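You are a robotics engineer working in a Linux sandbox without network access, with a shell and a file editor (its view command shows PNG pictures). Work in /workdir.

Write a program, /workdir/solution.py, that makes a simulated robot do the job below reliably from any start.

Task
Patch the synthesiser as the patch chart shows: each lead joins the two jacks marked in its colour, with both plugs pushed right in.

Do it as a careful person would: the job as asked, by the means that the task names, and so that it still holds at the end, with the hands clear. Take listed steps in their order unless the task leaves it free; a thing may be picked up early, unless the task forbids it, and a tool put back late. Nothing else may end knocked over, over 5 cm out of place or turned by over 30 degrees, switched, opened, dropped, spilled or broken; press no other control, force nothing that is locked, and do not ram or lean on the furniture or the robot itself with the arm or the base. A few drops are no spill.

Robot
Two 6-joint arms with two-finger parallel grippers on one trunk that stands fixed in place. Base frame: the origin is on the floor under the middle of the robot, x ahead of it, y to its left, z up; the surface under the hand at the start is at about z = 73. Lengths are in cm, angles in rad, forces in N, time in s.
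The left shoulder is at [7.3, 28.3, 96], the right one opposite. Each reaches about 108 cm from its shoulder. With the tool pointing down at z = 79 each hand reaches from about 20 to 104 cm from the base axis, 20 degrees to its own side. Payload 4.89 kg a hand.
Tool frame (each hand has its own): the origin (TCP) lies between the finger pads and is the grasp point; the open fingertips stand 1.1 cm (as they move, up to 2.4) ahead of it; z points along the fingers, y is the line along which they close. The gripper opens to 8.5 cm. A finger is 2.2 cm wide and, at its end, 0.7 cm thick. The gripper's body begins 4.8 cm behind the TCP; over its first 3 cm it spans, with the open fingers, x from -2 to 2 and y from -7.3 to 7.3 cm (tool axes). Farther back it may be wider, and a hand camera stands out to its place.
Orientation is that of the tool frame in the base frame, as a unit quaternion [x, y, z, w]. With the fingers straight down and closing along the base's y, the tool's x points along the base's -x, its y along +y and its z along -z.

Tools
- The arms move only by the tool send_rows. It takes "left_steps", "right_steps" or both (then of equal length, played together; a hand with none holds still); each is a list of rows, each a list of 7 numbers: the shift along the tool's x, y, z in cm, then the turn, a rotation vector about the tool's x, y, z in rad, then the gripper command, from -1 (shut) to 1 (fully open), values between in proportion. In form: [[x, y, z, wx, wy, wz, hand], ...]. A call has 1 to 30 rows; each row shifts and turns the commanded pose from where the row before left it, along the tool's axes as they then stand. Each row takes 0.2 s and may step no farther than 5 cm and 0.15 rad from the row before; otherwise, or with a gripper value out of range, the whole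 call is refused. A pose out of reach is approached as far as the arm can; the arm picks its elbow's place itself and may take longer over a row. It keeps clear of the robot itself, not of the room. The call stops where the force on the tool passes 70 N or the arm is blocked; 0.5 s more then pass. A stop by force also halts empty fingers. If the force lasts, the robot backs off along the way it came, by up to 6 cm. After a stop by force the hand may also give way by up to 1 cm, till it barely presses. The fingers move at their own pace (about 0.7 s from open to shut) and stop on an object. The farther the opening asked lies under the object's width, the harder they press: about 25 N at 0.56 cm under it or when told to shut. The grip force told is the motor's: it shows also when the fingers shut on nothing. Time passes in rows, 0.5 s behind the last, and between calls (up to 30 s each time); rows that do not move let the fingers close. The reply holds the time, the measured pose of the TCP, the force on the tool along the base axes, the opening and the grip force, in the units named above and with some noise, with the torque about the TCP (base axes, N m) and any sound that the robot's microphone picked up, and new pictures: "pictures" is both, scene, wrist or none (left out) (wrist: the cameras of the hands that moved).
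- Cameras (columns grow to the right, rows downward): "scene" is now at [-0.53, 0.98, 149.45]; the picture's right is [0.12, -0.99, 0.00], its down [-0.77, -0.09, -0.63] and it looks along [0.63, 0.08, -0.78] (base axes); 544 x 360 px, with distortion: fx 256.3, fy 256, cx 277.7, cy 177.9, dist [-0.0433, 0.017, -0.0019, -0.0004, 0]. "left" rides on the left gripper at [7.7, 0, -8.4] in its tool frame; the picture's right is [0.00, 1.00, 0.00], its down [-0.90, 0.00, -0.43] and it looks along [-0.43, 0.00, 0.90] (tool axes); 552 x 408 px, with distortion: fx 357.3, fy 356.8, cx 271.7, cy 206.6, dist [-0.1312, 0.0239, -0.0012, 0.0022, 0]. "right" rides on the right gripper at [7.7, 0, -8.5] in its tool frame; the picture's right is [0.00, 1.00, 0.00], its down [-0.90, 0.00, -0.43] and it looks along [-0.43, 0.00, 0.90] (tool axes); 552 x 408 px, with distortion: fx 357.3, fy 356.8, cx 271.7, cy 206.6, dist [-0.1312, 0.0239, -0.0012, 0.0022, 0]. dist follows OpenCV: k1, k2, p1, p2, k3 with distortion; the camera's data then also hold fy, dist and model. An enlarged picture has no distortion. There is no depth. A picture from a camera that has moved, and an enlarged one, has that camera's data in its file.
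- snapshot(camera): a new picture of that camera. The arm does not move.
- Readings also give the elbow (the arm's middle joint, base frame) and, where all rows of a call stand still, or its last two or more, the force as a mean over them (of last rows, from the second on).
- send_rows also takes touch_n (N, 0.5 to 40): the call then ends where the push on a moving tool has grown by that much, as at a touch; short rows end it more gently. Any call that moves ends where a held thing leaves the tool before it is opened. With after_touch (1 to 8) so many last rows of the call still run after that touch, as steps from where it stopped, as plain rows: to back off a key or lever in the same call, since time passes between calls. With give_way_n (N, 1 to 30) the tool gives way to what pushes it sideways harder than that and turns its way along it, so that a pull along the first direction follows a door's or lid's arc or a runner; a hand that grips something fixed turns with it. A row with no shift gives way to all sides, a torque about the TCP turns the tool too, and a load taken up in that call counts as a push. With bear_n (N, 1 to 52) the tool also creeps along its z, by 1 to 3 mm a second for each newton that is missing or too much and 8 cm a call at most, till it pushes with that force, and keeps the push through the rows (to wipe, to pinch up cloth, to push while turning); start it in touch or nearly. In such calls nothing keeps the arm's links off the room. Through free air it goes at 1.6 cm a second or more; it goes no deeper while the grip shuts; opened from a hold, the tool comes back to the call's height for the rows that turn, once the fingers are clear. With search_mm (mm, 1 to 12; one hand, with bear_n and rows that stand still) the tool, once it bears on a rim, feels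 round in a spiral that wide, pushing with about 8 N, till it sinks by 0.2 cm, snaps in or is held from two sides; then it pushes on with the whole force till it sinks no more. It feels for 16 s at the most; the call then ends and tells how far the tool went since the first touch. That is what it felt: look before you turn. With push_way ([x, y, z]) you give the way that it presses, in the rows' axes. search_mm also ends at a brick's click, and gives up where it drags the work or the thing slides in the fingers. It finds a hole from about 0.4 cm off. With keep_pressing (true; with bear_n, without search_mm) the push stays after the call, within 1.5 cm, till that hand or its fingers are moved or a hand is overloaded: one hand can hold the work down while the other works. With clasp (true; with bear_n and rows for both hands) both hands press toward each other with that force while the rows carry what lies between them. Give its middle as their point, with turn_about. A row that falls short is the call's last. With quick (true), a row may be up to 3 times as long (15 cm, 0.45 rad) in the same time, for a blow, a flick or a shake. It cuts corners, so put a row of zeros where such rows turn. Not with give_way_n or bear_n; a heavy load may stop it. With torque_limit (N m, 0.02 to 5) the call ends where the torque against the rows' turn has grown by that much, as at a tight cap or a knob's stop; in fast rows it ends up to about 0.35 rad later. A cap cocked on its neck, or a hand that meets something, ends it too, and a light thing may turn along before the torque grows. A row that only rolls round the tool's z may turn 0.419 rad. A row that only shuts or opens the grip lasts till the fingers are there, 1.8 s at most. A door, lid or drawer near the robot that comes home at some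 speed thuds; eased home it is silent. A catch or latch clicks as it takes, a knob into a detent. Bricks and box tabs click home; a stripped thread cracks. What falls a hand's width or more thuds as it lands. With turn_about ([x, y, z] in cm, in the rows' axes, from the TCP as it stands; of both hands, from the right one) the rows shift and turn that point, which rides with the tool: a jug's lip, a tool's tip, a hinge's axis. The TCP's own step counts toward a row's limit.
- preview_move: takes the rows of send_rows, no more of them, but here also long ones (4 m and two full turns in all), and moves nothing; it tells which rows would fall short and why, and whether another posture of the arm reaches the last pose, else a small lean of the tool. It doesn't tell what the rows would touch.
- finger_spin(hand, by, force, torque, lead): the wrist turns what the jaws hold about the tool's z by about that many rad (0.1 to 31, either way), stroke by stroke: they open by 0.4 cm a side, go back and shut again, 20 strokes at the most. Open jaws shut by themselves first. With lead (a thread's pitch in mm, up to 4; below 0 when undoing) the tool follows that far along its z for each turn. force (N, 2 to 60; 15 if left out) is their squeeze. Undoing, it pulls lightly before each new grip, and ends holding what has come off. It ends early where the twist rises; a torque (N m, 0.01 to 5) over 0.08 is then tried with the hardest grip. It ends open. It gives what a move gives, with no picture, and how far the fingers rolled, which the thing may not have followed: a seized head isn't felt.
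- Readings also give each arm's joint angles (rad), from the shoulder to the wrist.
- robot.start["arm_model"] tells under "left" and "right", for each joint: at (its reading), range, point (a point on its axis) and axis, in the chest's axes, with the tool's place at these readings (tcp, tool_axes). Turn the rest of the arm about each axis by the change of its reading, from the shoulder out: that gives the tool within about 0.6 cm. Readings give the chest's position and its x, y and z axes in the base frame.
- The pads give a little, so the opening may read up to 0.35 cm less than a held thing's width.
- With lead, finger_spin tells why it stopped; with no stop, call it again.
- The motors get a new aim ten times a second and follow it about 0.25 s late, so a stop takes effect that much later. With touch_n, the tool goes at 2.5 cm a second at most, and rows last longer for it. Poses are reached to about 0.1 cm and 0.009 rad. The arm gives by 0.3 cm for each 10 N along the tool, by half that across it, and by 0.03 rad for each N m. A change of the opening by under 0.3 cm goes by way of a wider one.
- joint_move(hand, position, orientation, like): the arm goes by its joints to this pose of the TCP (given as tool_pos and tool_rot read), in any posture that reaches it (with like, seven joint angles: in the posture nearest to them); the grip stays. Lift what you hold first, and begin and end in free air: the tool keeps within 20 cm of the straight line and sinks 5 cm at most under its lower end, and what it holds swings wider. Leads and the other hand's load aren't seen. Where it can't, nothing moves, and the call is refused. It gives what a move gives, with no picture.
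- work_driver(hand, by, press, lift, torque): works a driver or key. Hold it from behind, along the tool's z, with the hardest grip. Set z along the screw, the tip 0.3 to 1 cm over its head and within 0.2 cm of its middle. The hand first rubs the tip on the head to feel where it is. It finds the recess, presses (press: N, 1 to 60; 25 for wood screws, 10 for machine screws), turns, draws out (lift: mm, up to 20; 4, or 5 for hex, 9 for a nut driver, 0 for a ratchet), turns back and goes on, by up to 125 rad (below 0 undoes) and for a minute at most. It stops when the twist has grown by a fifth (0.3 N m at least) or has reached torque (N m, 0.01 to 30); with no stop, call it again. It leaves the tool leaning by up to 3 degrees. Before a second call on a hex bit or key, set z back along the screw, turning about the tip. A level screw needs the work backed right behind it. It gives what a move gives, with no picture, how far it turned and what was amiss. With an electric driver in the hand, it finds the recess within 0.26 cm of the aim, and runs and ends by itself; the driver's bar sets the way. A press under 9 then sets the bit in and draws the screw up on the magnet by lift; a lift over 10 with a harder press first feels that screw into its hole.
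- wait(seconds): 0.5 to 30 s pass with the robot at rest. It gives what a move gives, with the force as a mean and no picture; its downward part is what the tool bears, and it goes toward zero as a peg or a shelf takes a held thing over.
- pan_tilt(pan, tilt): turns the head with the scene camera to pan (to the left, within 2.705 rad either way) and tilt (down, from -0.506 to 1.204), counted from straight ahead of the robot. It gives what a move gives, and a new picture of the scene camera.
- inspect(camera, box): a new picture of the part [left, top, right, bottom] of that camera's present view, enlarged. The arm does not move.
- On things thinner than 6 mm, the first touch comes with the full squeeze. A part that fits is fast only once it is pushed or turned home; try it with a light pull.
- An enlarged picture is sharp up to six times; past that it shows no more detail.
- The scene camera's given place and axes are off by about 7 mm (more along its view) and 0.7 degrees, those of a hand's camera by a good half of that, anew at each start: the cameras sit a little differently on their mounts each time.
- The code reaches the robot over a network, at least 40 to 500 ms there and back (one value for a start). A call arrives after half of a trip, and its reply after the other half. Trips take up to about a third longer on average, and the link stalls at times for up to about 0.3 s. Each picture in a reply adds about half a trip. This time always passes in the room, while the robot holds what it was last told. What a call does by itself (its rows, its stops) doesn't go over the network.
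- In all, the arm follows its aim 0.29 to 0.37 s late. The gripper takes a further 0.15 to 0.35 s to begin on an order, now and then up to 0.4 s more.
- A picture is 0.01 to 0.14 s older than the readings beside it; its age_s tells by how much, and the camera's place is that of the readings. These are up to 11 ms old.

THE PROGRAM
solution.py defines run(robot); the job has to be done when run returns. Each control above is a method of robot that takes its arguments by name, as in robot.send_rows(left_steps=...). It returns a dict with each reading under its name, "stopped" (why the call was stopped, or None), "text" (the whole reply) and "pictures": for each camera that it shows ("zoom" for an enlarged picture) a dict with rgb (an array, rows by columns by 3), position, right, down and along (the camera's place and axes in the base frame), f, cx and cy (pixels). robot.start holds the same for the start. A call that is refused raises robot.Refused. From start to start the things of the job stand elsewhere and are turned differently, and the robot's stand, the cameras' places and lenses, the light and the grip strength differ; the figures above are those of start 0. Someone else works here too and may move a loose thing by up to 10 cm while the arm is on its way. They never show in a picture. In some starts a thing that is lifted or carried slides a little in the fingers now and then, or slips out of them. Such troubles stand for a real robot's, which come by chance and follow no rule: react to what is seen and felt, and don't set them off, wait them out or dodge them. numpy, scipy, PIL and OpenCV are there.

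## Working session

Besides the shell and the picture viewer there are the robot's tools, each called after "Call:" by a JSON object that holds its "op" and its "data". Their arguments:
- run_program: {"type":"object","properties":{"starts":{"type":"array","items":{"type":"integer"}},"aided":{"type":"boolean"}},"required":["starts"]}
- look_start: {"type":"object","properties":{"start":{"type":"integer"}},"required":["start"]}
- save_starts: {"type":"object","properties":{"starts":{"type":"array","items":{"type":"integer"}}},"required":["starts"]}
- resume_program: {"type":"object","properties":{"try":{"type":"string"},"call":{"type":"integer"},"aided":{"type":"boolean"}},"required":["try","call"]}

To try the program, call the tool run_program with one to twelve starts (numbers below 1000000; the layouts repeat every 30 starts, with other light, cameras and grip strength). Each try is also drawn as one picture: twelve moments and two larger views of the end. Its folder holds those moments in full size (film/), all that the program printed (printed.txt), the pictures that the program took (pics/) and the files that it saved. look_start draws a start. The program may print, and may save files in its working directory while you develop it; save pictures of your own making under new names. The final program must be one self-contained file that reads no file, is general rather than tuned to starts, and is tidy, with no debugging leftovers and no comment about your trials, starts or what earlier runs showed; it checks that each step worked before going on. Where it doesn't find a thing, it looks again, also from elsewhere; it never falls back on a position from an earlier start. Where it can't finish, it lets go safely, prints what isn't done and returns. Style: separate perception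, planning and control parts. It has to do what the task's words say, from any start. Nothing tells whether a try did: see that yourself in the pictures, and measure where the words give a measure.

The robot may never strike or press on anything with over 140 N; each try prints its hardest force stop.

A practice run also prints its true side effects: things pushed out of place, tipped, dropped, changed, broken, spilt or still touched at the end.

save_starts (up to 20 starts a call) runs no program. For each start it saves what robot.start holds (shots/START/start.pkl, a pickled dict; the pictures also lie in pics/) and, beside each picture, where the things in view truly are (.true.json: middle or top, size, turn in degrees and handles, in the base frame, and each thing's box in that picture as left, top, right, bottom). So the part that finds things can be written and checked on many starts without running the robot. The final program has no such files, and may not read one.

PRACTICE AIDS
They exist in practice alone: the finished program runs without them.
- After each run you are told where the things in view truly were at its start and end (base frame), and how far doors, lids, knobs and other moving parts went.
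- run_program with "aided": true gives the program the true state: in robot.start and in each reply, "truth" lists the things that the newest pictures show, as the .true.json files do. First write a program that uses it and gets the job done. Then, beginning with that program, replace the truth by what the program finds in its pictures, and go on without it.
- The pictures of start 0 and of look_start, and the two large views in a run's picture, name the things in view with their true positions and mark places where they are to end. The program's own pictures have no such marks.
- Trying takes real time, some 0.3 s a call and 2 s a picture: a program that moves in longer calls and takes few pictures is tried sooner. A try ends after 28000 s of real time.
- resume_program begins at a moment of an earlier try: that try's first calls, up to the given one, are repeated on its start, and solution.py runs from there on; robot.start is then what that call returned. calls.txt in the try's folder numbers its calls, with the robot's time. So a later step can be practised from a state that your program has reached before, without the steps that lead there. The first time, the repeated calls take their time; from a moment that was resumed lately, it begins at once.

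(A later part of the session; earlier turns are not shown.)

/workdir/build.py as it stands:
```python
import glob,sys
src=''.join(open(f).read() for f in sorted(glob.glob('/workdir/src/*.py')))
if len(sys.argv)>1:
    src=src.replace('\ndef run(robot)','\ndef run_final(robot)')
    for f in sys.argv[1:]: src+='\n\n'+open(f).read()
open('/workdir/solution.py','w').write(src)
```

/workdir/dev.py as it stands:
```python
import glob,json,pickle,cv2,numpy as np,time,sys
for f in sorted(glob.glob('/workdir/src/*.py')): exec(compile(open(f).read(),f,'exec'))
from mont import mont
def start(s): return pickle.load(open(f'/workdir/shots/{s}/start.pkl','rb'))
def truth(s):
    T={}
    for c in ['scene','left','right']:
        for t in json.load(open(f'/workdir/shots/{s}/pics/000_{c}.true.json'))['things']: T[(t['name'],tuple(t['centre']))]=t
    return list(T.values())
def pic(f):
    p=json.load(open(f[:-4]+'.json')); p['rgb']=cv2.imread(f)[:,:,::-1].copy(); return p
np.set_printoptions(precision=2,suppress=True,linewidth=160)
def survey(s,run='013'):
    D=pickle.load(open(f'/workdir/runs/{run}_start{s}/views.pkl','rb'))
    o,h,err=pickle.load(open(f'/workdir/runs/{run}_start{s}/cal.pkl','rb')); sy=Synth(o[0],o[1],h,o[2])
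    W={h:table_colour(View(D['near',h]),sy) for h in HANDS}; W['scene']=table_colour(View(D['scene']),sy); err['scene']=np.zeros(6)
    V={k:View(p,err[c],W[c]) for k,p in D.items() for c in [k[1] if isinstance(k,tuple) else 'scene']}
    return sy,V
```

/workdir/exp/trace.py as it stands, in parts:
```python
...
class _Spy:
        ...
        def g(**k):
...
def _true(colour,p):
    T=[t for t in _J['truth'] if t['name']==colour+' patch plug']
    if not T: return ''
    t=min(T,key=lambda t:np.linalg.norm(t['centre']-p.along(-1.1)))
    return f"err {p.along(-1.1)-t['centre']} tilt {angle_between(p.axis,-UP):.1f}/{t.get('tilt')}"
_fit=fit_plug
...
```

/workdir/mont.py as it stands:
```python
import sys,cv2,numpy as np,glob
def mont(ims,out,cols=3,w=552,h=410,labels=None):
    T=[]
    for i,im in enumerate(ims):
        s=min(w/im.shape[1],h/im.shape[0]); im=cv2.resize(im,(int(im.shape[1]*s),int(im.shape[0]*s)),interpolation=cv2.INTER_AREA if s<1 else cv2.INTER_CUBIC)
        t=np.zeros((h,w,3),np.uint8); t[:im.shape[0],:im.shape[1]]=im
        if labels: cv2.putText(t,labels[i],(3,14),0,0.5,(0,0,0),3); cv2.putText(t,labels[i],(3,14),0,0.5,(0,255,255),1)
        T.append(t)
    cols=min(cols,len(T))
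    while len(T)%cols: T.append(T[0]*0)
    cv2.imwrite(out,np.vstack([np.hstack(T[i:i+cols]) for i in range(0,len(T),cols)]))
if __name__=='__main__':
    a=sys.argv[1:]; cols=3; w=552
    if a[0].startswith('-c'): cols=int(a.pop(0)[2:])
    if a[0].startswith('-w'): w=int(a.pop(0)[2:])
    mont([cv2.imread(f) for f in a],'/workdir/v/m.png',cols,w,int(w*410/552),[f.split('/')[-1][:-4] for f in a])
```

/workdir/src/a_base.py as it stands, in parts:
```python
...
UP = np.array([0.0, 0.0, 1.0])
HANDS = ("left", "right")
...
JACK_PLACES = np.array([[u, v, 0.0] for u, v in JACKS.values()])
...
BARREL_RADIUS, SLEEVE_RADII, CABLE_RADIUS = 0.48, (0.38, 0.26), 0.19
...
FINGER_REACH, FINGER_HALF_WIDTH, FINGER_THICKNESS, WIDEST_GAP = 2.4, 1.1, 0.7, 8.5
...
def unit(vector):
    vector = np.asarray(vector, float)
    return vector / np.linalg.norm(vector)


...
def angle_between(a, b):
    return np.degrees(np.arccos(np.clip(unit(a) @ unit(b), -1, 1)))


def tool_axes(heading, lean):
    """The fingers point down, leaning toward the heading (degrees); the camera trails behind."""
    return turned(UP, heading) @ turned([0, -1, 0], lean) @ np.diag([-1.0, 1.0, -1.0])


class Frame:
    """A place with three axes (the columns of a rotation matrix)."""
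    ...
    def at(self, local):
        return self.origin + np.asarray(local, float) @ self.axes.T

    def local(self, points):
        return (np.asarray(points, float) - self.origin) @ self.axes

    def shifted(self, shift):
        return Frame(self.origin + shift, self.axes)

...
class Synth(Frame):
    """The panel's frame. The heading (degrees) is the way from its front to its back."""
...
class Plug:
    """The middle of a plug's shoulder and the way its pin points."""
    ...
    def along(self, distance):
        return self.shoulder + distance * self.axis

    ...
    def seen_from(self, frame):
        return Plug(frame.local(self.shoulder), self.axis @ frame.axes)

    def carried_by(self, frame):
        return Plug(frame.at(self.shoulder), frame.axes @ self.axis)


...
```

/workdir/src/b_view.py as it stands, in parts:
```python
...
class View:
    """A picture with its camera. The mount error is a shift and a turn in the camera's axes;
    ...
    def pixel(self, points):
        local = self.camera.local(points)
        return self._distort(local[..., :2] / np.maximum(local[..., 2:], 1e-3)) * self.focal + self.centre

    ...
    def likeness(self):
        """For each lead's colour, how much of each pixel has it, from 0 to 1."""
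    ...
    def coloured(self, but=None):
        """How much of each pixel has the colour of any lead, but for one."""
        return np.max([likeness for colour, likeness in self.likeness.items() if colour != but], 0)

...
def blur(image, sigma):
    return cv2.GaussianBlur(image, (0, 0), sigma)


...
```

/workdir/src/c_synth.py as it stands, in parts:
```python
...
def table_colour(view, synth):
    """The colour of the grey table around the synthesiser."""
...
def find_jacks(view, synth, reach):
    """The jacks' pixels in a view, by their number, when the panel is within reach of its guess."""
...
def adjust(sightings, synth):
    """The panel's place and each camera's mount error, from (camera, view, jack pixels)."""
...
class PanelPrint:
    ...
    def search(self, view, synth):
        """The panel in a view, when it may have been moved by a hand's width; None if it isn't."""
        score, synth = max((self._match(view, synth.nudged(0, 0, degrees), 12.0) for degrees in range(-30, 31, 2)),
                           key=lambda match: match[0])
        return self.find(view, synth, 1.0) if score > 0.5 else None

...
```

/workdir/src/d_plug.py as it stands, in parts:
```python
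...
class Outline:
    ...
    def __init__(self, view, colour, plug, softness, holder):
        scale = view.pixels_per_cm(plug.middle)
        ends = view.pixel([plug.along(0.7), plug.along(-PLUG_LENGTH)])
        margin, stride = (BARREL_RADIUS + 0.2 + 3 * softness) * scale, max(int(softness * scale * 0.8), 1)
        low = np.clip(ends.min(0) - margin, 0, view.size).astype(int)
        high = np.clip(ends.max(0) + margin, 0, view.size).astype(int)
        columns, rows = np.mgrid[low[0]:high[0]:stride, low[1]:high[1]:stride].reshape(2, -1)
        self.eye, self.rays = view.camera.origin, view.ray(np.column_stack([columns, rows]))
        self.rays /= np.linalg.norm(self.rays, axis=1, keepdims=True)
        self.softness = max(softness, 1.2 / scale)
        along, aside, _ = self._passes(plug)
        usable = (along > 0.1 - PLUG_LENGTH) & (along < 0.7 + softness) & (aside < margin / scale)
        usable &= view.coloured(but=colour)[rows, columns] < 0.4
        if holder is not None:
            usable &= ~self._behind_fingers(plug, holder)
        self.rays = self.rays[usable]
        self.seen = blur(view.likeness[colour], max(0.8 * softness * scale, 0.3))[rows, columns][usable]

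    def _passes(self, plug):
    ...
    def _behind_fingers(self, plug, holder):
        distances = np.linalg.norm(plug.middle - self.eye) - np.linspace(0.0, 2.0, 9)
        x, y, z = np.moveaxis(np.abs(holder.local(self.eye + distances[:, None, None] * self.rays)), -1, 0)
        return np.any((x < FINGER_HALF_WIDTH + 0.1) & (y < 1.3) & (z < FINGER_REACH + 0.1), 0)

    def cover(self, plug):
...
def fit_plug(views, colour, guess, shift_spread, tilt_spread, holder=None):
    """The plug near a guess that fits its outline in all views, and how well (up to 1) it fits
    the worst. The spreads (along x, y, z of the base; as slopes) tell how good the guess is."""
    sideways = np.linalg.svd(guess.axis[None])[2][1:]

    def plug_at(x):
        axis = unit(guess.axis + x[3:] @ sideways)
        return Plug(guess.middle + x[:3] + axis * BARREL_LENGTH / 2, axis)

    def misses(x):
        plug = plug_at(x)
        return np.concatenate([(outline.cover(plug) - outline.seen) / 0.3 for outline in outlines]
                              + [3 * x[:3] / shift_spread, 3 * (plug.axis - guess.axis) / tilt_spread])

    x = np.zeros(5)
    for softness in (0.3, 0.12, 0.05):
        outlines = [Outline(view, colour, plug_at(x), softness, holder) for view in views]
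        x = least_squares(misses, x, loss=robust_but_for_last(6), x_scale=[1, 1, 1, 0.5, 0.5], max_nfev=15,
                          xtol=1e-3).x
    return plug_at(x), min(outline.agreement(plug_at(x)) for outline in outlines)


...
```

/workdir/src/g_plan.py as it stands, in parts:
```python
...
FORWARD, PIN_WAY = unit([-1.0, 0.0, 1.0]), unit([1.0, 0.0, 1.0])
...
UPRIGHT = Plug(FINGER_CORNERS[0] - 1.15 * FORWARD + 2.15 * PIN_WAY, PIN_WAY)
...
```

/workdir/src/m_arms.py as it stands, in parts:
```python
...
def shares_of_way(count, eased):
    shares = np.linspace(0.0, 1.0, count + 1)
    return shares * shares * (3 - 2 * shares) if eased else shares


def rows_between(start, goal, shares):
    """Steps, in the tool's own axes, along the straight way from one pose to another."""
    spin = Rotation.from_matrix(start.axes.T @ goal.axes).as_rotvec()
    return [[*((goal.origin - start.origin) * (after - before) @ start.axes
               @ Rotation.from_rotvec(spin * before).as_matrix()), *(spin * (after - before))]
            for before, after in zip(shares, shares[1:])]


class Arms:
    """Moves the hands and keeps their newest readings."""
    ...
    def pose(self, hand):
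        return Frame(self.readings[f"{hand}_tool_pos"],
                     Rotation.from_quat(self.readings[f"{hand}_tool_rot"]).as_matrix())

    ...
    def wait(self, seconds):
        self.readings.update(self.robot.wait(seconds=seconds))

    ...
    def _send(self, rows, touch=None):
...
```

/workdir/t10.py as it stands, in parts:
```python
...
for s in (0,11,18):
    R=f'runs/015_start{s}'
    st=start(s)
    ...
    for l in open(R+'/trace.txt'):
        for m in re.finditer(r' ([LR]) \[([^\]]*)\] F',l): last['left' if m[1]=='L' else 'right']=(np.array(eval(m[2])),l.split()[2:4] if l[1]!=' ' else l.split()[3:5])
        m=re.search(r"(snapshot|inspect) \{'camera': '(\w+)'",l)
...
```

```bash
cd /workdir && cat > exp/settle.py <<'E'
def run(robot):
    np.set_printoptions(precision=2,suppress=True,linewidth=200)
    A=Arms(robot); rng=np.random.default_rng(1)
    hand='left'
    cmd=A.pose(hand)
    def go(goal,n,rest=0,label='',touch=None):
        nonlocal cmd
        A._send({hand:rows_between(cmd,goal,shares_of_way(n,False))+[[0.0]*6]*rest},touch); d=goal.origin-cmd.origin; cmd=goal
        p=A.pose(hand); e=p.origin-cmd.origin; r=Rotation.from_matrix(p.axes@cmd.axes.T).as_rotvec()*57.3
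        A.wait(1.0); e2=A.pose(hand).origin-cmd.origin
        print(label,'step',d,'err',e,r,'later',e2)
    base=Frame([58,22,88],tool_axes(-12,45))
    go(Frame([58,22,100],tool_axes(-12,45)),15,label='long')
    go(base,8,label='down')
    for i in range(3): go(base,1,label='zero')
    for i in range(4): go(cmd.shifted([0,0,-0.6]),2,label='z')
    for i in range(4): go(cmd.shifted([0.1,0,0]),1,label='x')
    for i in range(3): go(cmd.shifted([0,-0.1,0]),1,label='y')
    for i in range(3): go(cmd.shifted([0,0,-0.8]),5,label='z touch',touch=5)
    for i in range(6): go(base.shifted(rng.normal(0,1.5,3)),3,label='rand')
E
python3 build.py exp/settle.py
```

```text
(no output)
```

Call:
{"op": "run_program", "data": {"starts": [18], "aided": true}}

```text
start 18: the program ran to its end; ended at 88 s after 50 calls; force stops 0; side effects: none; picture: runs/016_start18/film.png
truly, at the start (base frame, cm): red patch lead middle [70.2, 36.0, 73.2]; red patch plug middle [53.8, 35.5, 73.5], turned 95.0 degrees; red patch plug middle [86.6, 36.5, 73.5], turned -97.0 degrees; yellow patch lead middle [60.2, 28.2, 73.3]; yellow patch plug middle [44.3, 24.3, 73.5], turned 106.0 degrees; yellow patch plug middle [76.1, 32.0, 73.5], turned -79.0 degrees; blue patch lead middle [62.3, -3.9, 73.2]; blue patch plug middle [45.9, -4.4, 73.5], turned 96.0 degrees; blue patch plug middle [78.7, -3.4, 73.5], turned 102.0 degrees; green patch lead middle [62.2, 0.8, 73.2]; green patch plug middle [45.8, 0.2, 73.5], turned 94.0 degrees; green patch plug middle [78.6, 1.4, 73.5], turned -90.0 degrees; purple patch lead middle [70.4, -18.4, 73.2]; purple patch plug middle [54.4, -14.9, 73.5], turned -105.0 degrees; purple patch plug middle [86.5, -21.7, 73.5], turned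 80.0 degrees; synthesiser oscillator knob middle [67.6, 23.7, 78.7], turned to 0.0 degrees (shut 0.0, open 280.0)
truly, at the end (base frame, cm): red patch lead middle [70.2, 36.0, 73.2]; red patch plug middle [53.8, 35.5, 73.5], turned 95.0 degrees; red patch plug middle [86.6, 36.5, 73.5], turned -97.0 degrees; yellow patch lead middle [60.2, 28.2, 73.3]; yellow patch plug middle [44.3, 24.3, 73.5], turned 106.0 degrees; yellow patch plug middle [76.1, 32.0, 73.5], turned -79.0 degrees; blue patch lead middle [62.3, -3.9, 73.2]; blue patch plug middle [45.9, -4.4, 73.5], turned 96.0 degrees; blue patch plug middle [78.7, -3.4, 73.5], turned 102.0 degrees; green patch lead middle [62.2, 0.8, 73.2]; green patch plug middle [45.8, 0.2, 73.5], turned 94.0 degrees; green patch plug middle [78.6, 1.4, 73.5], turned -90.0 degrees; purple patch lead middle [70.4, -18.4, 73.2]; purple patch plug middle [54.4, -14.9, 73.5], turned -105.0 degrees; purple patch plug middle [86.5, -21.7, 73.5], turned 80.0 degrees; synthesiser oscillator knob middle [67.6, 23.7, 78.7], turned to 0.0 degrees (shut 0.0, open 280.0)
truly, parts that move: synthesiser oscillator knob turns from 0 (shut) to 280 (open) degrees: 0 at the start, 0 to 0 on the way, 0 at the end
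long step [ -0.33 -13.05  -5.34] err [ 0.04 -0.04  0.03] [ 0.12 -0.05  0.  ] later [ 0.05 -0.03 -0.01]
down step [  0.   0. -12.] err [-0.05 -0.13  0.02] [ 0.12 -0.05  0.  ] later [-0.04 -0.13  0.03]
zero step [0. 0. 0.] err [-0.04 -0.13  0.03] [ 0.12 -0.05  0.  ] later [-0.04 -0.13  0.03]
zero step [0. 0. 0.] err [-0.04 -0.13  0.03] [ 0.12 -0.05  0.  ] later [-0.04 -0.13  0.03]
zero step [0. 0. 0.] err [-0.04 -0.13  0.02] [ 0.12 -0.05  0.  ] later [-0.04 -0.13  0.03]
z step [ 0.   0.  -0.6] err [-0.03 -0.12  0.07] [ 0.12 -0.05  0.  ] later [-0.03 -0.12  0.07]
z step [ 0.   0.  -0.6] err [-0.05 -0.09  0.03] [ 0.12 -0.05  0.  ] later [-0.05 -0.09  0.04]
z step [ 0.   0.  -0.6] err [ 0.05 -0.07  0.02] [ 0.13  0.06 -0.  ] later [ 0.05 -0.07  0.02]
z step [ 0.   0.  -0.6] err [ 0.05 -0.09  0.08] [ 0.02 -0.04 -0.04] later [ 0.05 -0.09  0.09]
x step [0.1 0.  0. ] err [ 0.05 -0.05  0.09] [ 0.02 -0.04 -0.04] later [ 0.05 -0.05  0.09]
x step [0.1 0.  0. ] err [ 0.07 -0.03  0.1 ] [ 0.02 -0.04 -0.04] later [ 0.07 -0.03  0.1 ]
x step [0.1 0.  0. ] err [ 0.05 -0.02 -0.  ] [ 0.02 -0.04 -0.04] later [ 0.05 -0.02 -0.01]
x step [0.1 0.  0. ] err [0.05 0.02 0.01] [ 0.02 -0.04 -0.04] later [ 0.05  0.02 -0.  ]
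y step [ 0.  -0.1  0. ] err [ 0.06  0.01 -0.  ] [ 0.02 -0.04 -0.04] later [ 0.06  0.01 -0.01]
y step [ 0.  -0.1  0. ] err [-0.04  0.   -0.01] [ 0.02 -0.04 -0.04] later [-0.04  0.   -0.01]
y step [ 0.  -0.1  0. ] err [ 0.01 -0.01 -0.  ] [ 0.02 -0.04 -0.04] later [ 0.01 -0.01 -0.  ]
z touch step [ 0.   0.  -0.8] err [0.04 0.   0.06] [ 0.02 -0.04 -0.04] later [0.04 0.   0.06]
z touch step [ 0.   0.  -0.8] err [-0.03 -0.03  0.03] [ 0.02 -0.04 -0.04] later [-0.02 -0.03  0.03]
z touch step [ 0.   0.  -0.8] err [ 0.07  0.01 -0.01] [ 0.13  0.06 -0.  ] later [0.08 0.01 0.01]
rand step [0.12 1.53 5.3 ] err [-0.05 -0.06  0.02] [ 0.13  0.06 -0.  ] later [-0.05 -0.08  0.02]
rand step [-2.47  0.13  0.17] err [-0.08 -0.05  0.04] [ 0.02 -0.04 -0.04] later [-0.07 -0.05  0.04]
rand step [ 1.15 -0.49 -0.12] err [-0.04  0.05  0.14] [ 0.13  0.06 -0.  ] later [-0.04  0.06  0.13]
rand step [ 1.25 -0.83  0.27] err [-0.01 -0.05  0.1 ] [ 0.13  0.06 -0.  ] later [-0.01 -0.06  0.1 ]
rand step [-1.55 -0.29 -1.54] err [-0.02  0.    0.03] [ 0.02 -0.04 -0.04] later [-0.01  0.01  0.03]
rand step [2.   0.3  0.28] err [ 0.01 -0.04  0.12] [ 0.13  0.06 -0.  ] later [ 0.01 -0.03  0.12]
```

```bash
cd /workdir && cat > exp/settle.py <<'E'
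import pickle
def run(robot):
    A=Arms(robot); rng=np.random.default_rng(1)
    hand='left'
    cmd=A.pose(hand); D=[]
    def go(goal,n,shot=True):
        nonlocal cmd
        A._send({hand:rows_between(cmd,goal,shares_of_way(n,False))+[[0.0]*6]*2}); cmd=goal
        if shot:
            p=robot.snapshot(camera=hand)['pictures'][hand]; r=A.pose(hand)
            D.append((cmd.origin,cmd.axes,r.origin,r.axes,p))
    base=Frame([55,17,88],tool_axes(-10,30))
    go(Frame([55,17,100],tool_axes(-10,30)),15,False)
    go(base,8)
    for i in range(4): go(cmd.shifted([0,0,-0.6]),2)
    for i in range(4): go(cmd.shifted([0.1,0,0]),1)
    for i in range(3): go(cmd.shifted([0,-0.1,0]),1)
    for i in range(6): go(base.shifted(rng.normal(0,1.2,3)),3)
    for i in range(6): go(Frame(base.origin+rng.normal(0,2,3)+[0,0,3],tool_axes(-10+rng.uniform(-35,10),rng.uniform(15,35))),6)
    pickle.dump(D,open('D.pkl','wb'))
E
python3 build.py exp/settle.py
```

```text
(no output)
```

Call:
{"op": "run_program", "data": {"starts": [18], "aided": true}}

```text
start 18: the program ran to its end; ended at 68 s after 49 calls; force stops 0; side effects: none; picture: runs/017_start18/film.png
truly, at the start (base frame, cm): red patch lead middle [70.2, 36.0, 73.2]; red patch plug middle [53.8, 35.5, 73.5], turned 95.0 degrees; red patch plug middle [86.6, 36.5, 73.5], turned -97.0 degrees; yellow patch lead middle [60.2, 28.2, 73.3]; yellow patch plug middle [44.3, 24.3, 73.5], turned 106.0 degrees; yellow patch plug middle [76.1, 32.0, 73.5], turned -79.0 degrees; blue patch lead middle [62.3, -3.9, 73.2]; blue patch plug middle [45.9, -4.4, 73.5], turned 96.0 degrees; blue patch plug middle [78.7, -3.4, 73.5], turned 102.0 degrees; green patch lead middle [62.2, 0.8, 73.2]; green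 patch plug middle [45.8, 0.2, 73.5], turned 94.0 degrees; green patch plug middle [78.6, 1.4, 73.5], turned -90.0 degrees; purple patch lead middle [70.4, -18.4, 73.2]; purple patch plug middle [54.4, -14.9, 73.5], turned -105.0 degrees; purple patch plug middle [86.5, -21.7, 73.5], turned 80.0 degrees; synthesiser oscillator knob middle [67.6, 23.7, 78.7], turned to 0.0 degrees (shut 0.0, open 280.0)
truly, at the end (base frame, cm): red patch lead middle [70.2, 36.0, 73.2]; red patch plug middle [53.8, 35.5, 73.5], turned 95.0 degrees; red patch plug middle [86.6, 36.5, 73.5], turned -97.0 degrees; yellow patch lead middle [60.2, 28.2, 73.3]; yellow patch plug middle [44.3, 24.3, 73.5], turned 106.0 degrees; yellow patch plug middle [76.1, 32.0, 73.5], turned -79.0 degrees; blue patch lead middle [62.3, -3.9, 73.2]; blue patch plug middle [45.9, -4.4, 73.5], turned 96.0 degrees; blue patch plug middle [78.7, -3.4, 73.5], turned 102.0 degrees; green patch lead middle [62.2, 0.8, 73.2]; green patch plug middle [45.8, 0.2, 73.5], turned 94.0 degrees; green patch plug middle [78.6, 1.4, 73.5], turned -90.0 degrees; purple patch lead middle [70.4, -18.4, 73.2]; purple patch plug middle [54.4, -14.9, 73.5], turned -105.0 degrees; purple patch plug middle [86.5, -21.7, 73.5], turned 80.0 degrees; synthesiser middle [62.7, 12.8, 75.7], turned -92.0 degrees
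truly, parts that move: synthesiser oscillator knob turns from 0 (shut) to 280 (open) degrees: 0 at the start, 0 to 0 on the way, 0 at the end; synthesiser filter knob turns from 0 (shut) to 280 (open) degrees: 140 at the start, 140 to 140 on the way, 140 at the end; synthesiser envelope knob turns from 0 (shut) to 280 (open) degrees: 0 at the start, 0 to 0 on the way, 0 at the end; synthesiser modulator knob turns from 0 (shut) to 280 (open) degrees: 140 at the start, 140 to 140 on the way, 140 at the end; synthesiser amplifier knob turns from 0 (shut) to 280 (open) degrees: 0 at the start, 0 to 0 on the way, 0 at the end
```

```bash
cd /workdir && cat > t11.py <<'E'
from dev import *
D=pickle.load(open('runs/017_start18/D.pkl','rb'))
sy=Synth(62.7,12.8,-2.0)
S=[('left',View(p),find_jacks(View(p),sy,1.5)) for *_,p in D]
print([len(s[2]) for s in S])
sy,err,miss=adjust(S,sy); print(sy.origin,sy.heading,err,miss)
# nominal mount of camera in tool: mean
M=np.mean([Frame(c,ca).local(p['position']) for c,ca,r,ra,p in D],0); print(M)
for (c,ca,r,ra,p),(_,v,j) in zip(D,S):
    v=View(p,err['left']); P=sy.at(JACK_PLACES[list(j)]); px=np.array(list(j.values()))
    f=least_squares(lambda x:(View(p,err['left']+x).pixel(P)-px).ravel(),np.zeros(6),loss='soft_l1',f_scale=0.2)
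    f3=least_squares(lambda x:(View(p,err['left']+np.r_[x,0,0,0]).pixel(P)-px).ravel(),np.zeros(3),loss='soft_l1',f_scale=0.2)
    A=v.camera.axes
    print('read-cmd',r-c,'cam-cmd',np.array(p['position'])-Frame(c,ca).at(M),'true-cam(3)',A@f3.x,f'{np.abs(f3.fun).mean():.2f}','(6)',A@f.x[:3],A@f.x[3:]*57.3,f'{np.abs(f.fun).mean():.2f}')
E
python3 t11.py
```

```text
[12, 12, 12, 12, 10, 11, 11, 10, 10, 10, 10, 11, 11, 12, 12, 12, 12, 12, 12, 10, 12, 12, 12, 12]
[62.71 12.94 77.99] -1.9754032944839737 {'left': array([-0.26,  0.23, -0.4 ,  0.  ,  0.  , -0.01])} 0.1211786177005365
[ 7.68  0.02 -8.41]
read-cmd [-0.06 -0.11  0.01] cam-cmd [-0.09 -0.1   0.04] true-cam(3) [-0.02 -0.   -0.  ] 0.04 (6) [-0.04  0.   -0.03] [-0.02 -0.07 -0.  ] 0.03
read-cmd [ 0.   -0.09  0.06] cam-cmd [-0.03 -0.1   0.09] true-cam(3) [ 0.01  0.02 -0.01] 0.05 (6) [-0.02  0.   -0.04] [ 0.03 -0.09  0.03] 0.03
read-cmd [ 0.02 -0.06 -0.07] cam-cmd [-0.02 -0.02 -0.05] true-cam(3) [ 0.01 -0.02 -0.  ] 0.12 (6) [-0.03 -0.1  -0.03] [ 0.11 -0.12  0.15] 0.11
read-cmd [ 0.01 -0.06  0.01] cam-cmd [-0.02 -0.05  0.02] true-cam(3) [0.01 0.01 0.01] 0.19 (6) [-0.02 -0.09 -0.03] [ 0.15 -0.13  0.22] 0.19
read-cmd [-0.06 -0.06 -0.01] cam-cmd [-0.13 -0.03  0.02] true-cam(3) [ 0.01 -0.02  0.01] 0.04 (6) [ 0.01 -0.02 -0.01] [ 0.   -0.05 -0.  ] 0.03
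read-cmd [-0.06 -0.05  0.01] cam-cmd [-0.14 -0.04  0.04] true-cam(3) [ 0.03 -0.   -0.01] 0.14 (6) [ 0.02 -0.04 -0.02] [ 0.04 -0.02  0.08] 0.14
read-cmd [ 0.03 -0.01 -0.  ] cam-cmd [-0.02 -0.01  0.04] true-cam(3) [ 0.   -0.   -0.01] 0.14 (6) [-0.01 -0.03 -0.02] [ 0.04 -0.05  0.05] 0.14
read-cmd [0.01 0.   0.03] cam-cmd [-0.01  0.01  0.03] true-cam(3) [-0.01  0.    0.01] 0.04 (6) [-0.02  0.   -0.01] [-0.01 -0.06  0.  ] 0.04
read-cmd [ 0.01  0.03 -0.  ] cam-cmd [-0.04  0.03  0.04] true-cam(3) [ 0.02 -0.01 -0.  ] 0.04 (6) [ 0.01 -0.   -0.02] [-0.01 -0.05 -0.02] 0.03
read-cmd [0.04 0.03 0.01] cam-cmd [0.   0.03 0.02] true-cam(3) [-0.   -0.    0.01] 0.05 (6) [-0.02  0.   -0.01] [-0.   -0.08 -0.02] 0.04
read-cmd [ 0.05  0.02 -0.01] cam-cmd [0.   0.04 0.02] true-cam(3) [ 0.01 -0.01  0.01] 0.05 (6) [-0.   -0.01 -0.01] [ 0.01 -0.06 -0.  ] 0.04
read-cmd [0.08 0.   0.03] cam-cmd [0.04 0.01 0.04] true-cam(3) [-0.01  0.02 -0.01] 0.13 (6) [-0.02 -0.01 -0.02] [ 0.06 -0.04  0.08] 0.13
read-cmd [ 0.05  0.05 -0.13] cam-cmd [ 0.01  0.05 -0.12] true-cam(3) [0.   0.02 0.  ] 0.08 (6) [-0.02 -0.03 -0.  ] [ 0.06 -0.04  0.1 ] 0.06
read-cmd [ 0.08  0.07 -0.06] cam-cmd [0.07 0.1  0.  ] true-cam(3) [-0.02 -0.01 -0.01] 0.05 (6) [-0.03  0.01 -0.03] [-0.03 -0.06 -0.03] 0.04
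read-cmd [ 0.09  0.04 -0.06] cam-cmd [ 0.08  0.05 -0.03] true-cam(3) [-0.01 -0.   -0.  ] 0.04 (6) [-0.02  0.01 -0.03] [-0.02 -0.06 -0.02] 0.04
read-cmd [ 0.16 -0.01  0.05] cam-cmd [0.1  0.   0.08] true-cam(3) [-0.    0.    0.01] 0.04 (6) [-0.01  0.02 -0.  ] [-0.03 -0.04 -0.03] 0.03
read-cmd [0.08 0.03 0.01] cam-cmd [0.04 0.03 0.04] true-cam(3) [ 0.    0.01 -0.  ] 0.06 (6) [-0.    0.   -0.01] [ 0.   -0.03  0.01] 0.06
read-cmd [0.02 0.02 0.  ] cam-cmd [-0.02  0.03  0.03] true-cam(3) [ 0.    0.01 -0.01] 0.04 (6) [-0.01  0.01 -0.03] [ 0.01 -0.06 -0.  ] 0.02
read-cmd [-0.03 -0.01  0.03] cam-cmd [-0.05  0.01  0.03] true-cam(3) [-0.01  0.01  0.01] 0.05 (6) [-0.03  0.04 -0.03] [-0.08 -0.1  -0.02] 0.02
read-cmd [ 0.05 -0.06 -0.2 ] cam-cmd [-0.   -0.06 -0.22] true-cam(3) [-0.01  0.   -0.  ] 0.05 (6) [-0.02  0.02 -0.02] [-0.04 -0.05 -0.03] 0.04
read-cmd [ 0.11 -0.03 -0.06] cam-cmd [ 0.08 -0.04 -0.03] true-cam(3) [-0.   -0.   -0.01] 0.04 (6) [-0.04  0.02 -0.05] [-0.04 -0.11 -0.02] 0.02
read-cmd [ 0.08  0.01 -0.03] cam-cmd [ 0.02 -0.01 -0.03] true-cam(3) [ 0.01 -0.01 -0.  ] 0.06 (6) [ 0.    0.03 -0.03] [-0.07 -0.05 -0.07] 0.03
read-cmd [ 0.09 -0.03 -0.08] cam-cmd [ 0.04 -0.03 -0.08] true-cam(3) [-0.    0.    0.01] 0.04 (6) [-0.    0.03 -0.  ] [-0.05 -0.02 -0.03] 0.03
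read-cmd [-0.    0.09  0.05] cam-cmd [-0.01  0.07  0.03] true-cam(3) [-0.01 -0.01  0.01] 0.04 (6) [-0.02  0.02 -0.01] [-0.05 -0.05 -0.01] 0.02
```

```bash
cd /workdir && cat > exp/search.py <<'E'
def run(robot):
    A=Arms(robot)
    hand='left'
    def show(r):
        print(r['time_s'],r[hand+'_tool_pos'],r[hand+'_force'],r['stopped'],[l for l in r['text'].split('\n') if not l.startswith(('left_','right_','chest','head','time'))])
        s=robot.snapshot(camera=hand)
        print([(t['centre'],t.get('tilt')) for t in s['truth'] if 'plug' in t['name'] and t['centre'][2]>77 and t['centre'][2]<86])
    print(robot.start['time_s'],robot.start[hand+'_tool_pos'])
    way=(-UP)@A.pose(hand).axes
    show(robot.send_rows(left_steps=[[0,0,0,0,0,0,-1]]*3,bear_n=15,search_mm=4,push_way=[float(x) for x in way]))
    robot.inspect(camera='right',box=[220,100,330,210])
E
python3 build.py exp/search.py
```

```text
(no output)
```

Call:
{"op": "resume_program", "data": {"try": "015_start0", "call": 54, "aided": true}}

```text
start 0: the program ran to its end; ended at 91 s after 3 calls; force stops 0; side effects: patch red a is still touched; patch red b is still touched; picture: runs/018_start0/film.png
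truly, at the start (base frame, cm): red patch lead middle [74.3, 32.0, 73.2]; red patch plug middle [58.1, 29.9, 73.5], turned 93.0 degrees; red patch plug middle [90.4, 34.3, 73.5], turned -122.0 degrees; yellow patch lead middle [69.1, 31.1, 73.4]; yellow patch plug middle [53.1, 34.8, 73.5], turned -103.0 degrees; yellow patch plug middle [85.3, 28.9, 73.5], turned 87.0 degrees; blue patch lead middle [75.1, -19.7, 73.5]; blue patch plug middle [67.3, -32.7, 74.2], turned 27.0 degrees; blue patch plug middle [89.3, -14.7, 73.5], turned 89.0 degrees; green patch lead middle [61.9, -11.9, 73.2]; green patch plug middle [46.3, -16.9, 73.5], turned 109.0 degrees; green patch plug middle [77.5, -7.0, 73.5], turned -75.0 degrees; purple patch lead middle [77.1, -21.5, 73.2]; purple patch plug middle [61.0, -24.3, 73.5], turned -83.0 degrees; purple patch plug middle [93.3, -18.6, 73.5], turned 102.0 degrees; synthesiser oscillator knob middle [63.6, 20.3, 78.7], turned to 0.0 degrees (shut 0.0, open 280.0)
truly, at the end (base frame, cm): red patch lead middle [56.0, 16.4, 93.0]; red patch plug middle [54.2, 7.9, 95.5], turned -24.0 degrees; red patch plug middle [59.2, 18.8, 79.1], turned -157.0 degrees; yellow patch lead middle [68.9, 34.9, 73.4]; yellow patch plug middle [85.1, 37.2, 73.5], turned -76.0 degrees; blue patch lead middle [75.1, -19.7, 73.5]; blue patch plug middle [67.3, -32.7, 74.2], turned 32.0 degrees; green patch lead middle [61.9, -11.9, 73.2]; green patch plug middle [46.3, -16.9, 73.5], turned 109.0 degrees; purple patch plug middle [61.0, -24.3, 73.5], turned -83.0 degrees; purple patch plug middle [93.3, -18.6, 73.5], turned 102.0 degrees; synthesiser oscillator knob middle [63.6, 20.3, 78.7], turned to 0.0 degrees (shut 0.0, open 280.0); synthesiser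 filter knob middle [63.2, 12.1, 78.7], turned to 140.0 degrees (shut 0.0, open 280.0); synthesiser middle [58.6, 9.4, 75.7], turned -92.0 degrees; synthesiser envelope knob middle [63.0, 5.8, 78.7], turned to 0.0 degrees (shut 0.0, open 280.0); synthesiser modulator knob middle [62.8, 1.2, 78.7], turned to 140.0 degrees (shut 0.0, open 280.0)
truly, parts that move: synthesiser oscillator knob turns from 0 (shut) to 280 (open) degrees: 0 at the start, 0 to 0 on the way, 0 at the end; synthesiser amplifier knob turns from 0 (shut) to 280 (open) degrees: 0 at the start, 0 to 0 on the way, 0 at the end; synthesiser filter knob turns from 0 (shut) to 280 (open) degrees: 140 at the start, 140 to 140 on the way, 140 at the end; synthesiser envelope knob turns from 0 (shut) to 280 (open) degrees: 0 at the start, 0 to 0 on the way, 0 at the end; synthesiser modulator knob turns from 0 (shut) to 280 (open) degrees: 140 at the start, 140 to 140 on the way, 140 at the end
83.3 [58.03, 19.12, 82.72]
90.3 [57.78, 19.14, 80.58] [0.0, -0.9, 0.8] stopped in row 3 (left hand): it sank and bears again, or is held from two sides; the commanded pose is now the measured one ["left joints allow a turn about the tool's z of: [2.967, -2.967]", 'the left tool went since the first touch: [-0.21, 0.04, -1.37]', 'heard: snap', 'stopped in row 3 (left hand): it sank and bears again, or is held from two sides; the commanded pose is now the measured one']
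[([59.2, 18.8, 79.1], 2)]
```

Call:
{"op": "resume_program", "data": {"try": "015_start18", "call": 118, "aided": true}}

```text
start 18: the program ran to its end; ended at 239 s after 3 calls; force stops 0; side effects: patch green a on the floor; patch green b on the floor; picture: runs/019_start18/film.png
truly, at the start (base frame, cm): red patch lead middle [70.2, 36.0, 73.2]; red patch plug middle [53.8, 35.5, 73.5], turned 95.0 degrees; red patch plug middle [86.6, 36.5, 73.5], turned -97.0 degrees; yellow patch lead middle [60.2, 28.2, 73.3]; yellow patch plug middle [44.3, 24.3, 73.5], turned 106.0 degrees; yellow patch plug middle [76.1, 32.0, 73.5], turned -79.0 degrees; blue patch lead middle [62.3, -3.9, 73.2]; blue patch plug middle [45.9, -4.4, 73.5], turned 96.0 degrees; blue patch plug middle [78.7, -3.4, 73.5], turned 102.0 degrees; green patch lead middle [62.2, 0.8, 73.2]; green patch plug middle [45.8, 0.2, 73.5], turned 94.0 degrees; green patch plug middle [78.6, 1.4, 73.5], turned -90.0 degrees; purple patch lead middle [70.4, -18.4, 73.2]; purple patch plug middle [54.4, -14.9, 73.5], turned -105.0 degrees; purple patch plug middle [86.5, -21.7, 73.5], turned 80.0 degrees; synthesiser oscillator knob middle [67.6, 23.7, 78.7], turned to 0.0 degrees (shut 0.0, open 280.0)
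truly, at the end (base frame, cm): red patch lead middle [74.7, 21.8, 75.9]; red patch plug middle [61.1, 24.1, 78.5], turned -73.0 degrees; red patch plug middle [76.0, 12.4, 73.5], turned -73.0 degrees; yellow patch lead middle [60.2, 28.4, 73.3]; yellow patch plug middle [44.4, 24.3, 73.5], turned 112.0 degrees; yellow patch plug middle [76.2, 32.1, 73.5], turned -84.0 degrees; blue patch plug middle [45.9, -4.4, 73.5], turned 101.0 degrees; purple patch lead middle [70.4, -18.4, 73.2]; synthesiser oscillator knob middle [67.6, 24.1, 78.7], turned to 0.0 degrees (shut 0.0, open 280.0); synthesiser filter knob middle [67.4, 15.9, 78.7], turned to 140.0 degrees (shut 0.0, open 280.0); synthesiser middle [62.8, 13.1, 75.7], turned -92.0 degrees; synthesiser envelope knob middle [67.2, 9.6, 78.7], turned to 0.0 degrees (shut 0.0, open 280.0); synthesiser modulator knob middle [67.1, 5.0, 78.7], turned to 140.0 degrees (shut 0.0, open 280.0); extra long block middle [66.8, 58.5, 78.2], turned -95.0 degrees; medium block middle [74.8, 58.5, 75.7], turned -84.0 degrees; long block middle [82.8, 58.5, 77.0], turned -94.0 degrees
truly, parts that move: synthesiser oscillator knob turns from 0 (shut) to 280 (open) degrees: 0 at the start, 0 to 0 on the way, 0 at the end; synthesiser amplifier knob turns from 0 (shut) to 280 (open) degrees: 0 at the start, 0 to 0 on the way, 0 at the end; synthesiser modulator knob turns from 0 (shut) to 280 (open) degrees: 140 at the start, 140 to 140 on the way, 140 at the end; synthesiser filter knob turns from 0 (shut) to 280 (open) degrees: 140 at the start, 140 to 140 on the way, 140 at the end; synthesiser envelope knob turns from 0 (shut) to 280 (open) degrees: 0 at the start, 0 to 0 on the way, 0 at the end
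224.1 [61.81, 28.03, 88.84]
237.1 [61.79, 28.04, 80.86] [-1.0, 1.6, 1.2] None ["left joints allow a turn about the tool's z of: [2.793, -3.142]"]
[([61.1, 24.1, 78.5], 88)]
```

```bash
cd /workdir && python3 - <<'E'
import re
p='src/d_plug.py'; s=open(p).read()
s=s.replace('''        usable &= view.coloured(but=colour)[rows, columns] < 0.4
        if holder is not None:
            usable &= ~self._behind_fingers(plug, holder)
        self.rays = self.rays[usable]
        self.seen = blur(view.likeness[colour], max(0.8 * softness * scale, 0.3))[rows, columns][usable]
''','''        usable &= view.coloured(but=colour)[rows, columns] < 0.4
        seen = blur(view.likeness[colour], max(0.8 * softness * scale, 0.3))[rows, columns]
        if holder is not None:
            usable &= ~self._behind_fingers(plug, holder) | (seen > 0.75)
        self.rays, self.seen = self.rays[usable], seen[usable]
''')
s=s.replace('''        distances = np.linalg.norm(plug.middle - self.eye) - np.linspace(0.0, 2.0, 9)
        x, y, z = np.moveaxis(np.abs(holder.local(self.eye + distances[:, None, None] * self.rays)), -1, 0)
        return np.any((x < FINGER_HALF_WIDTH + 0.1) & (y < 1.3) & (z < FINGER_REACH + 0.1), 0)
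''','''        distances = np.linalg.norm(plug.middle - self.eye) - np.linspace(-1.0, 3.0, 17)
        x, y, z = np.moveaxis(np.abs(holder.local(self.eye + distances[:, None, None] * self.rays)), -1, 0)
        pad = (x < FINGER_HALF_WIDTH + 0.15) & (y > BARREL_RADIUS + 0.12) & (y < 1.4) & (z < FINGER_REACH + 0.15)
        return np.any(pad | ((x < FINGER_HALF_WIDTH) & (y >= 1.4) & (y < 2.0) & (z < FINGER_REACH - 0.2)), 0)
''')
s=s.replace('''    the worst. The spreads (along x, y, z of the base; as slopes) tell how good the guess is."""
    sideways = np.linalg.svd(guess.axis[None])[2][1:]
''','''    the worst. The spreads (in cm; as slopes) tell how good the guess is along the axes of the hand
    that holds the plug, if any, or else of the base."""
    sideways, axes = np.linalg.svd(guess.axis[None])[2][1:], np.eye(3) if holder is None else holder.axes
''')
s=s.replace("[3 * x[:3] / shift_spread, 3 * (plug.axis - guess.axis) / tilt_spread])","[3 * x[:3] @ axes / shift_spread, 3 * (plug.axis - guess.axis) @ axes / tilt_spread])")
open(p,'w').write(s)
E
cat >> dev.py <<'E'
import re
def replay(run):
    """pictures of a traced run with callers, calibrated"""
    R=f'/workdir/runs/{run}'
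    pics=[f for f in sorted(glob.glob(R+'/pics/*.png')) if '/000_' not in f]; k=0; L=[]
    for l in open(R+'/trace.txt'):
        m=re.search(r"(\w+) (snapshot|inspect) \{'camera': '(\w+)'",l) or re.search(r"(\w+) (pan_tilt)()",l)
        if m: L.append(dict(f=pics[k],by=m[1],cam=m[3] or 'scene',after=[])); k+=1
        elif L: L[-1]['after'].append(l.rstrip())
        m=re.search(r'< survey \[([^\]]*)\] (\S+)',l)
        if m: o=[float(x) for x in m[1].split()]; sy=Synth(o[0],o[1],float(m[2]))
    S=[(e['cam'],View(pic(e['f'])),None) for e in L if e['by']=='survey'][:6]
    W={c:table_colour(v,sy) for c,v,_ in S[:2]}
    sy,err,miss=adjust([(c,v,find_jacks(v,sy,1.0)) for c,v,_ in S],sy)
    st=start(int(run.split('start')[1])%30); mount={}
    for h in HANDS:
        v=View(pic(R+f'/pics/000_{h}.png')); T=Frame(st[h+'_tool_pos'],Rotation.from_quat(st[h+'_tool_rot']).as_matrix())
        mount[h]=Frame(v.camera.local(T.origin),v.camera.axes.T@T.axes)
    def view(e): return View(pic(e['f']),err[e['cam']],W[e['cam']])
    def tool(e):
        c=View(pic(e['f'])).camera; m=mount[e['cam']]; return Frame(c.at(m.origin),c.axes@m.axes)
    return L,sy,view,tool
def draw(v,p,col=(255,255,0)):
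    im=np.ascontiguousarray(v.rgb[:,:,::-1]); a=unit(np.cross(p.axis,p.middle-v.camera.origin))
    for s in (-1,1):
        P=[p.along(t)+s*r*a for t,r in ((1.4,0),(1.25,.175),(0,.175),(0,.48),(-2.6,.48),(-2.6,.38),(-3.6,.26))]
        cv2.polylines(im,[(v.pixel(P)*16).astype(np.int32)],False,col,1,cv2.LINE_AA,4)
    return im
E
cat > t12.py <<'E'
from dev import *
ims=[]
for s in (0,11,18):
    L,sy,view,tool=replay(f'015_start{s}')
    M=[e for e in L if e['by']=='measure']
    for a,b in list(zip(M[::2],M[1::2]))[:5]:
        l=[x for x in b['after'] if 'fit measure' in x][0]; colour=l.split('measure 2 ')[1].split()[0]
        V=[np.array([float(x) for x in g.split()]) for g in re.findall(r'\[([^\]]*)\]',l)[1:]]
        true=Plug(V[0],V[1]).along(-1.1)-V[3]
        own,side,pose=view(a),view(b),tool(a)
        t=time.time(); p,ag=fit_plug([own,side],colour,UPRIGHT.carried_by(pose),[1,.3,1],[.3,.02,.3],holder=pose)
        q=p.seen_from(pose)
        print(s,a['f'][-12:-9],f'{time.time()-t:.2f}s ag {ag:.3f} err',p.along(-1.1)-true,f'tilt {angle_between(p.axis,-UP):.1f}/',l.split('/')[-1],'d',(q.shoulder-UPRIGHT.shoulder)@np.column_stack([FORWARD,[0,1,0],PIN_WAY]),np.degrees(q.axis@np.column_stack([FORWARD,[0,1,0]])))
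        im=draw(side,p); c=side.pixel(p.along(-.9)).astype(int); im=cv2.copyMakeBorder(im,*[200]*4,0)[c[1]+30:c[1]+370,c[0]+100:c[0]+300]; ims.append(im)
mont(ims,'v/m.png',6,260,442)
E
python3 t12.py
```

```text
0 063 1.05s ag 0.962 err [ 0.1  -0.03 -0.03] tilt 2.6/ 0 d [0.11 0.02 0.07] [-2.91  1.07]
0 070 0.77s ag 0.948 err [ 0.07 -0.03 -0.  ] tilt 3.7/ 2 d [0.08 0.01 0.07] [-4.64  0.69]
0 085 0.74s ag 0.838 err [ 0.36  0.05 -0.21] tilt 15.7/ 1 d [-0.21  0.02  0.25] [-15.15   0.6 ]
0 092 0.69s ag 0.880 err [ 0.28 -0.   -0.31] tilt 24.6/ 14 d [-0.19  0.02  0.23] [-11.06   0.45]
11 072 0.55s ag 0.983 err [ 0.13  0.1  -0.02] tilt 0.2/ 4 d [ 0.49  0.11 -0.15] [-0.41  0.1 ]
11 087 0.82s ag 0.953 err [ 0.03  0.19 -0.08] tilt 6.7/ 4 d [-0.18  0.21 -0.03] [-6.46  0.44]
18 055 0.42s ag 0.977 err [ 0.14  0.19 -0.08] tilt 2.7/ 1 d [0.28 0.2  0.02] [2.56 0.82]
18 062 0.42s ag 0.978 err [ 0.2   0.12 -0.06] tilt 0.7/ 2 d [0.39 0.2  0.03] [4.98 1.06]
18 077 0.52s ag 0.950 err [-0.08  0.2  -0.07] tilt 1.6/ 1 d [0.16 0.22 0.08] [-1.54 -0.01]
18 143 0.54s ag 0.968 err [ 0.26  0.17 -0.1 ] tilt 4.7/ 3 d [ 0.57  0.28 -0.3 ] [4.39 1.68]
18 149 0.51s ag 0.958 err [ 0.1   0.27 -0.08] tilt 4.1/ 7 d [ 0.29  0.28 -0.33] [-0.68  1.73]
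```

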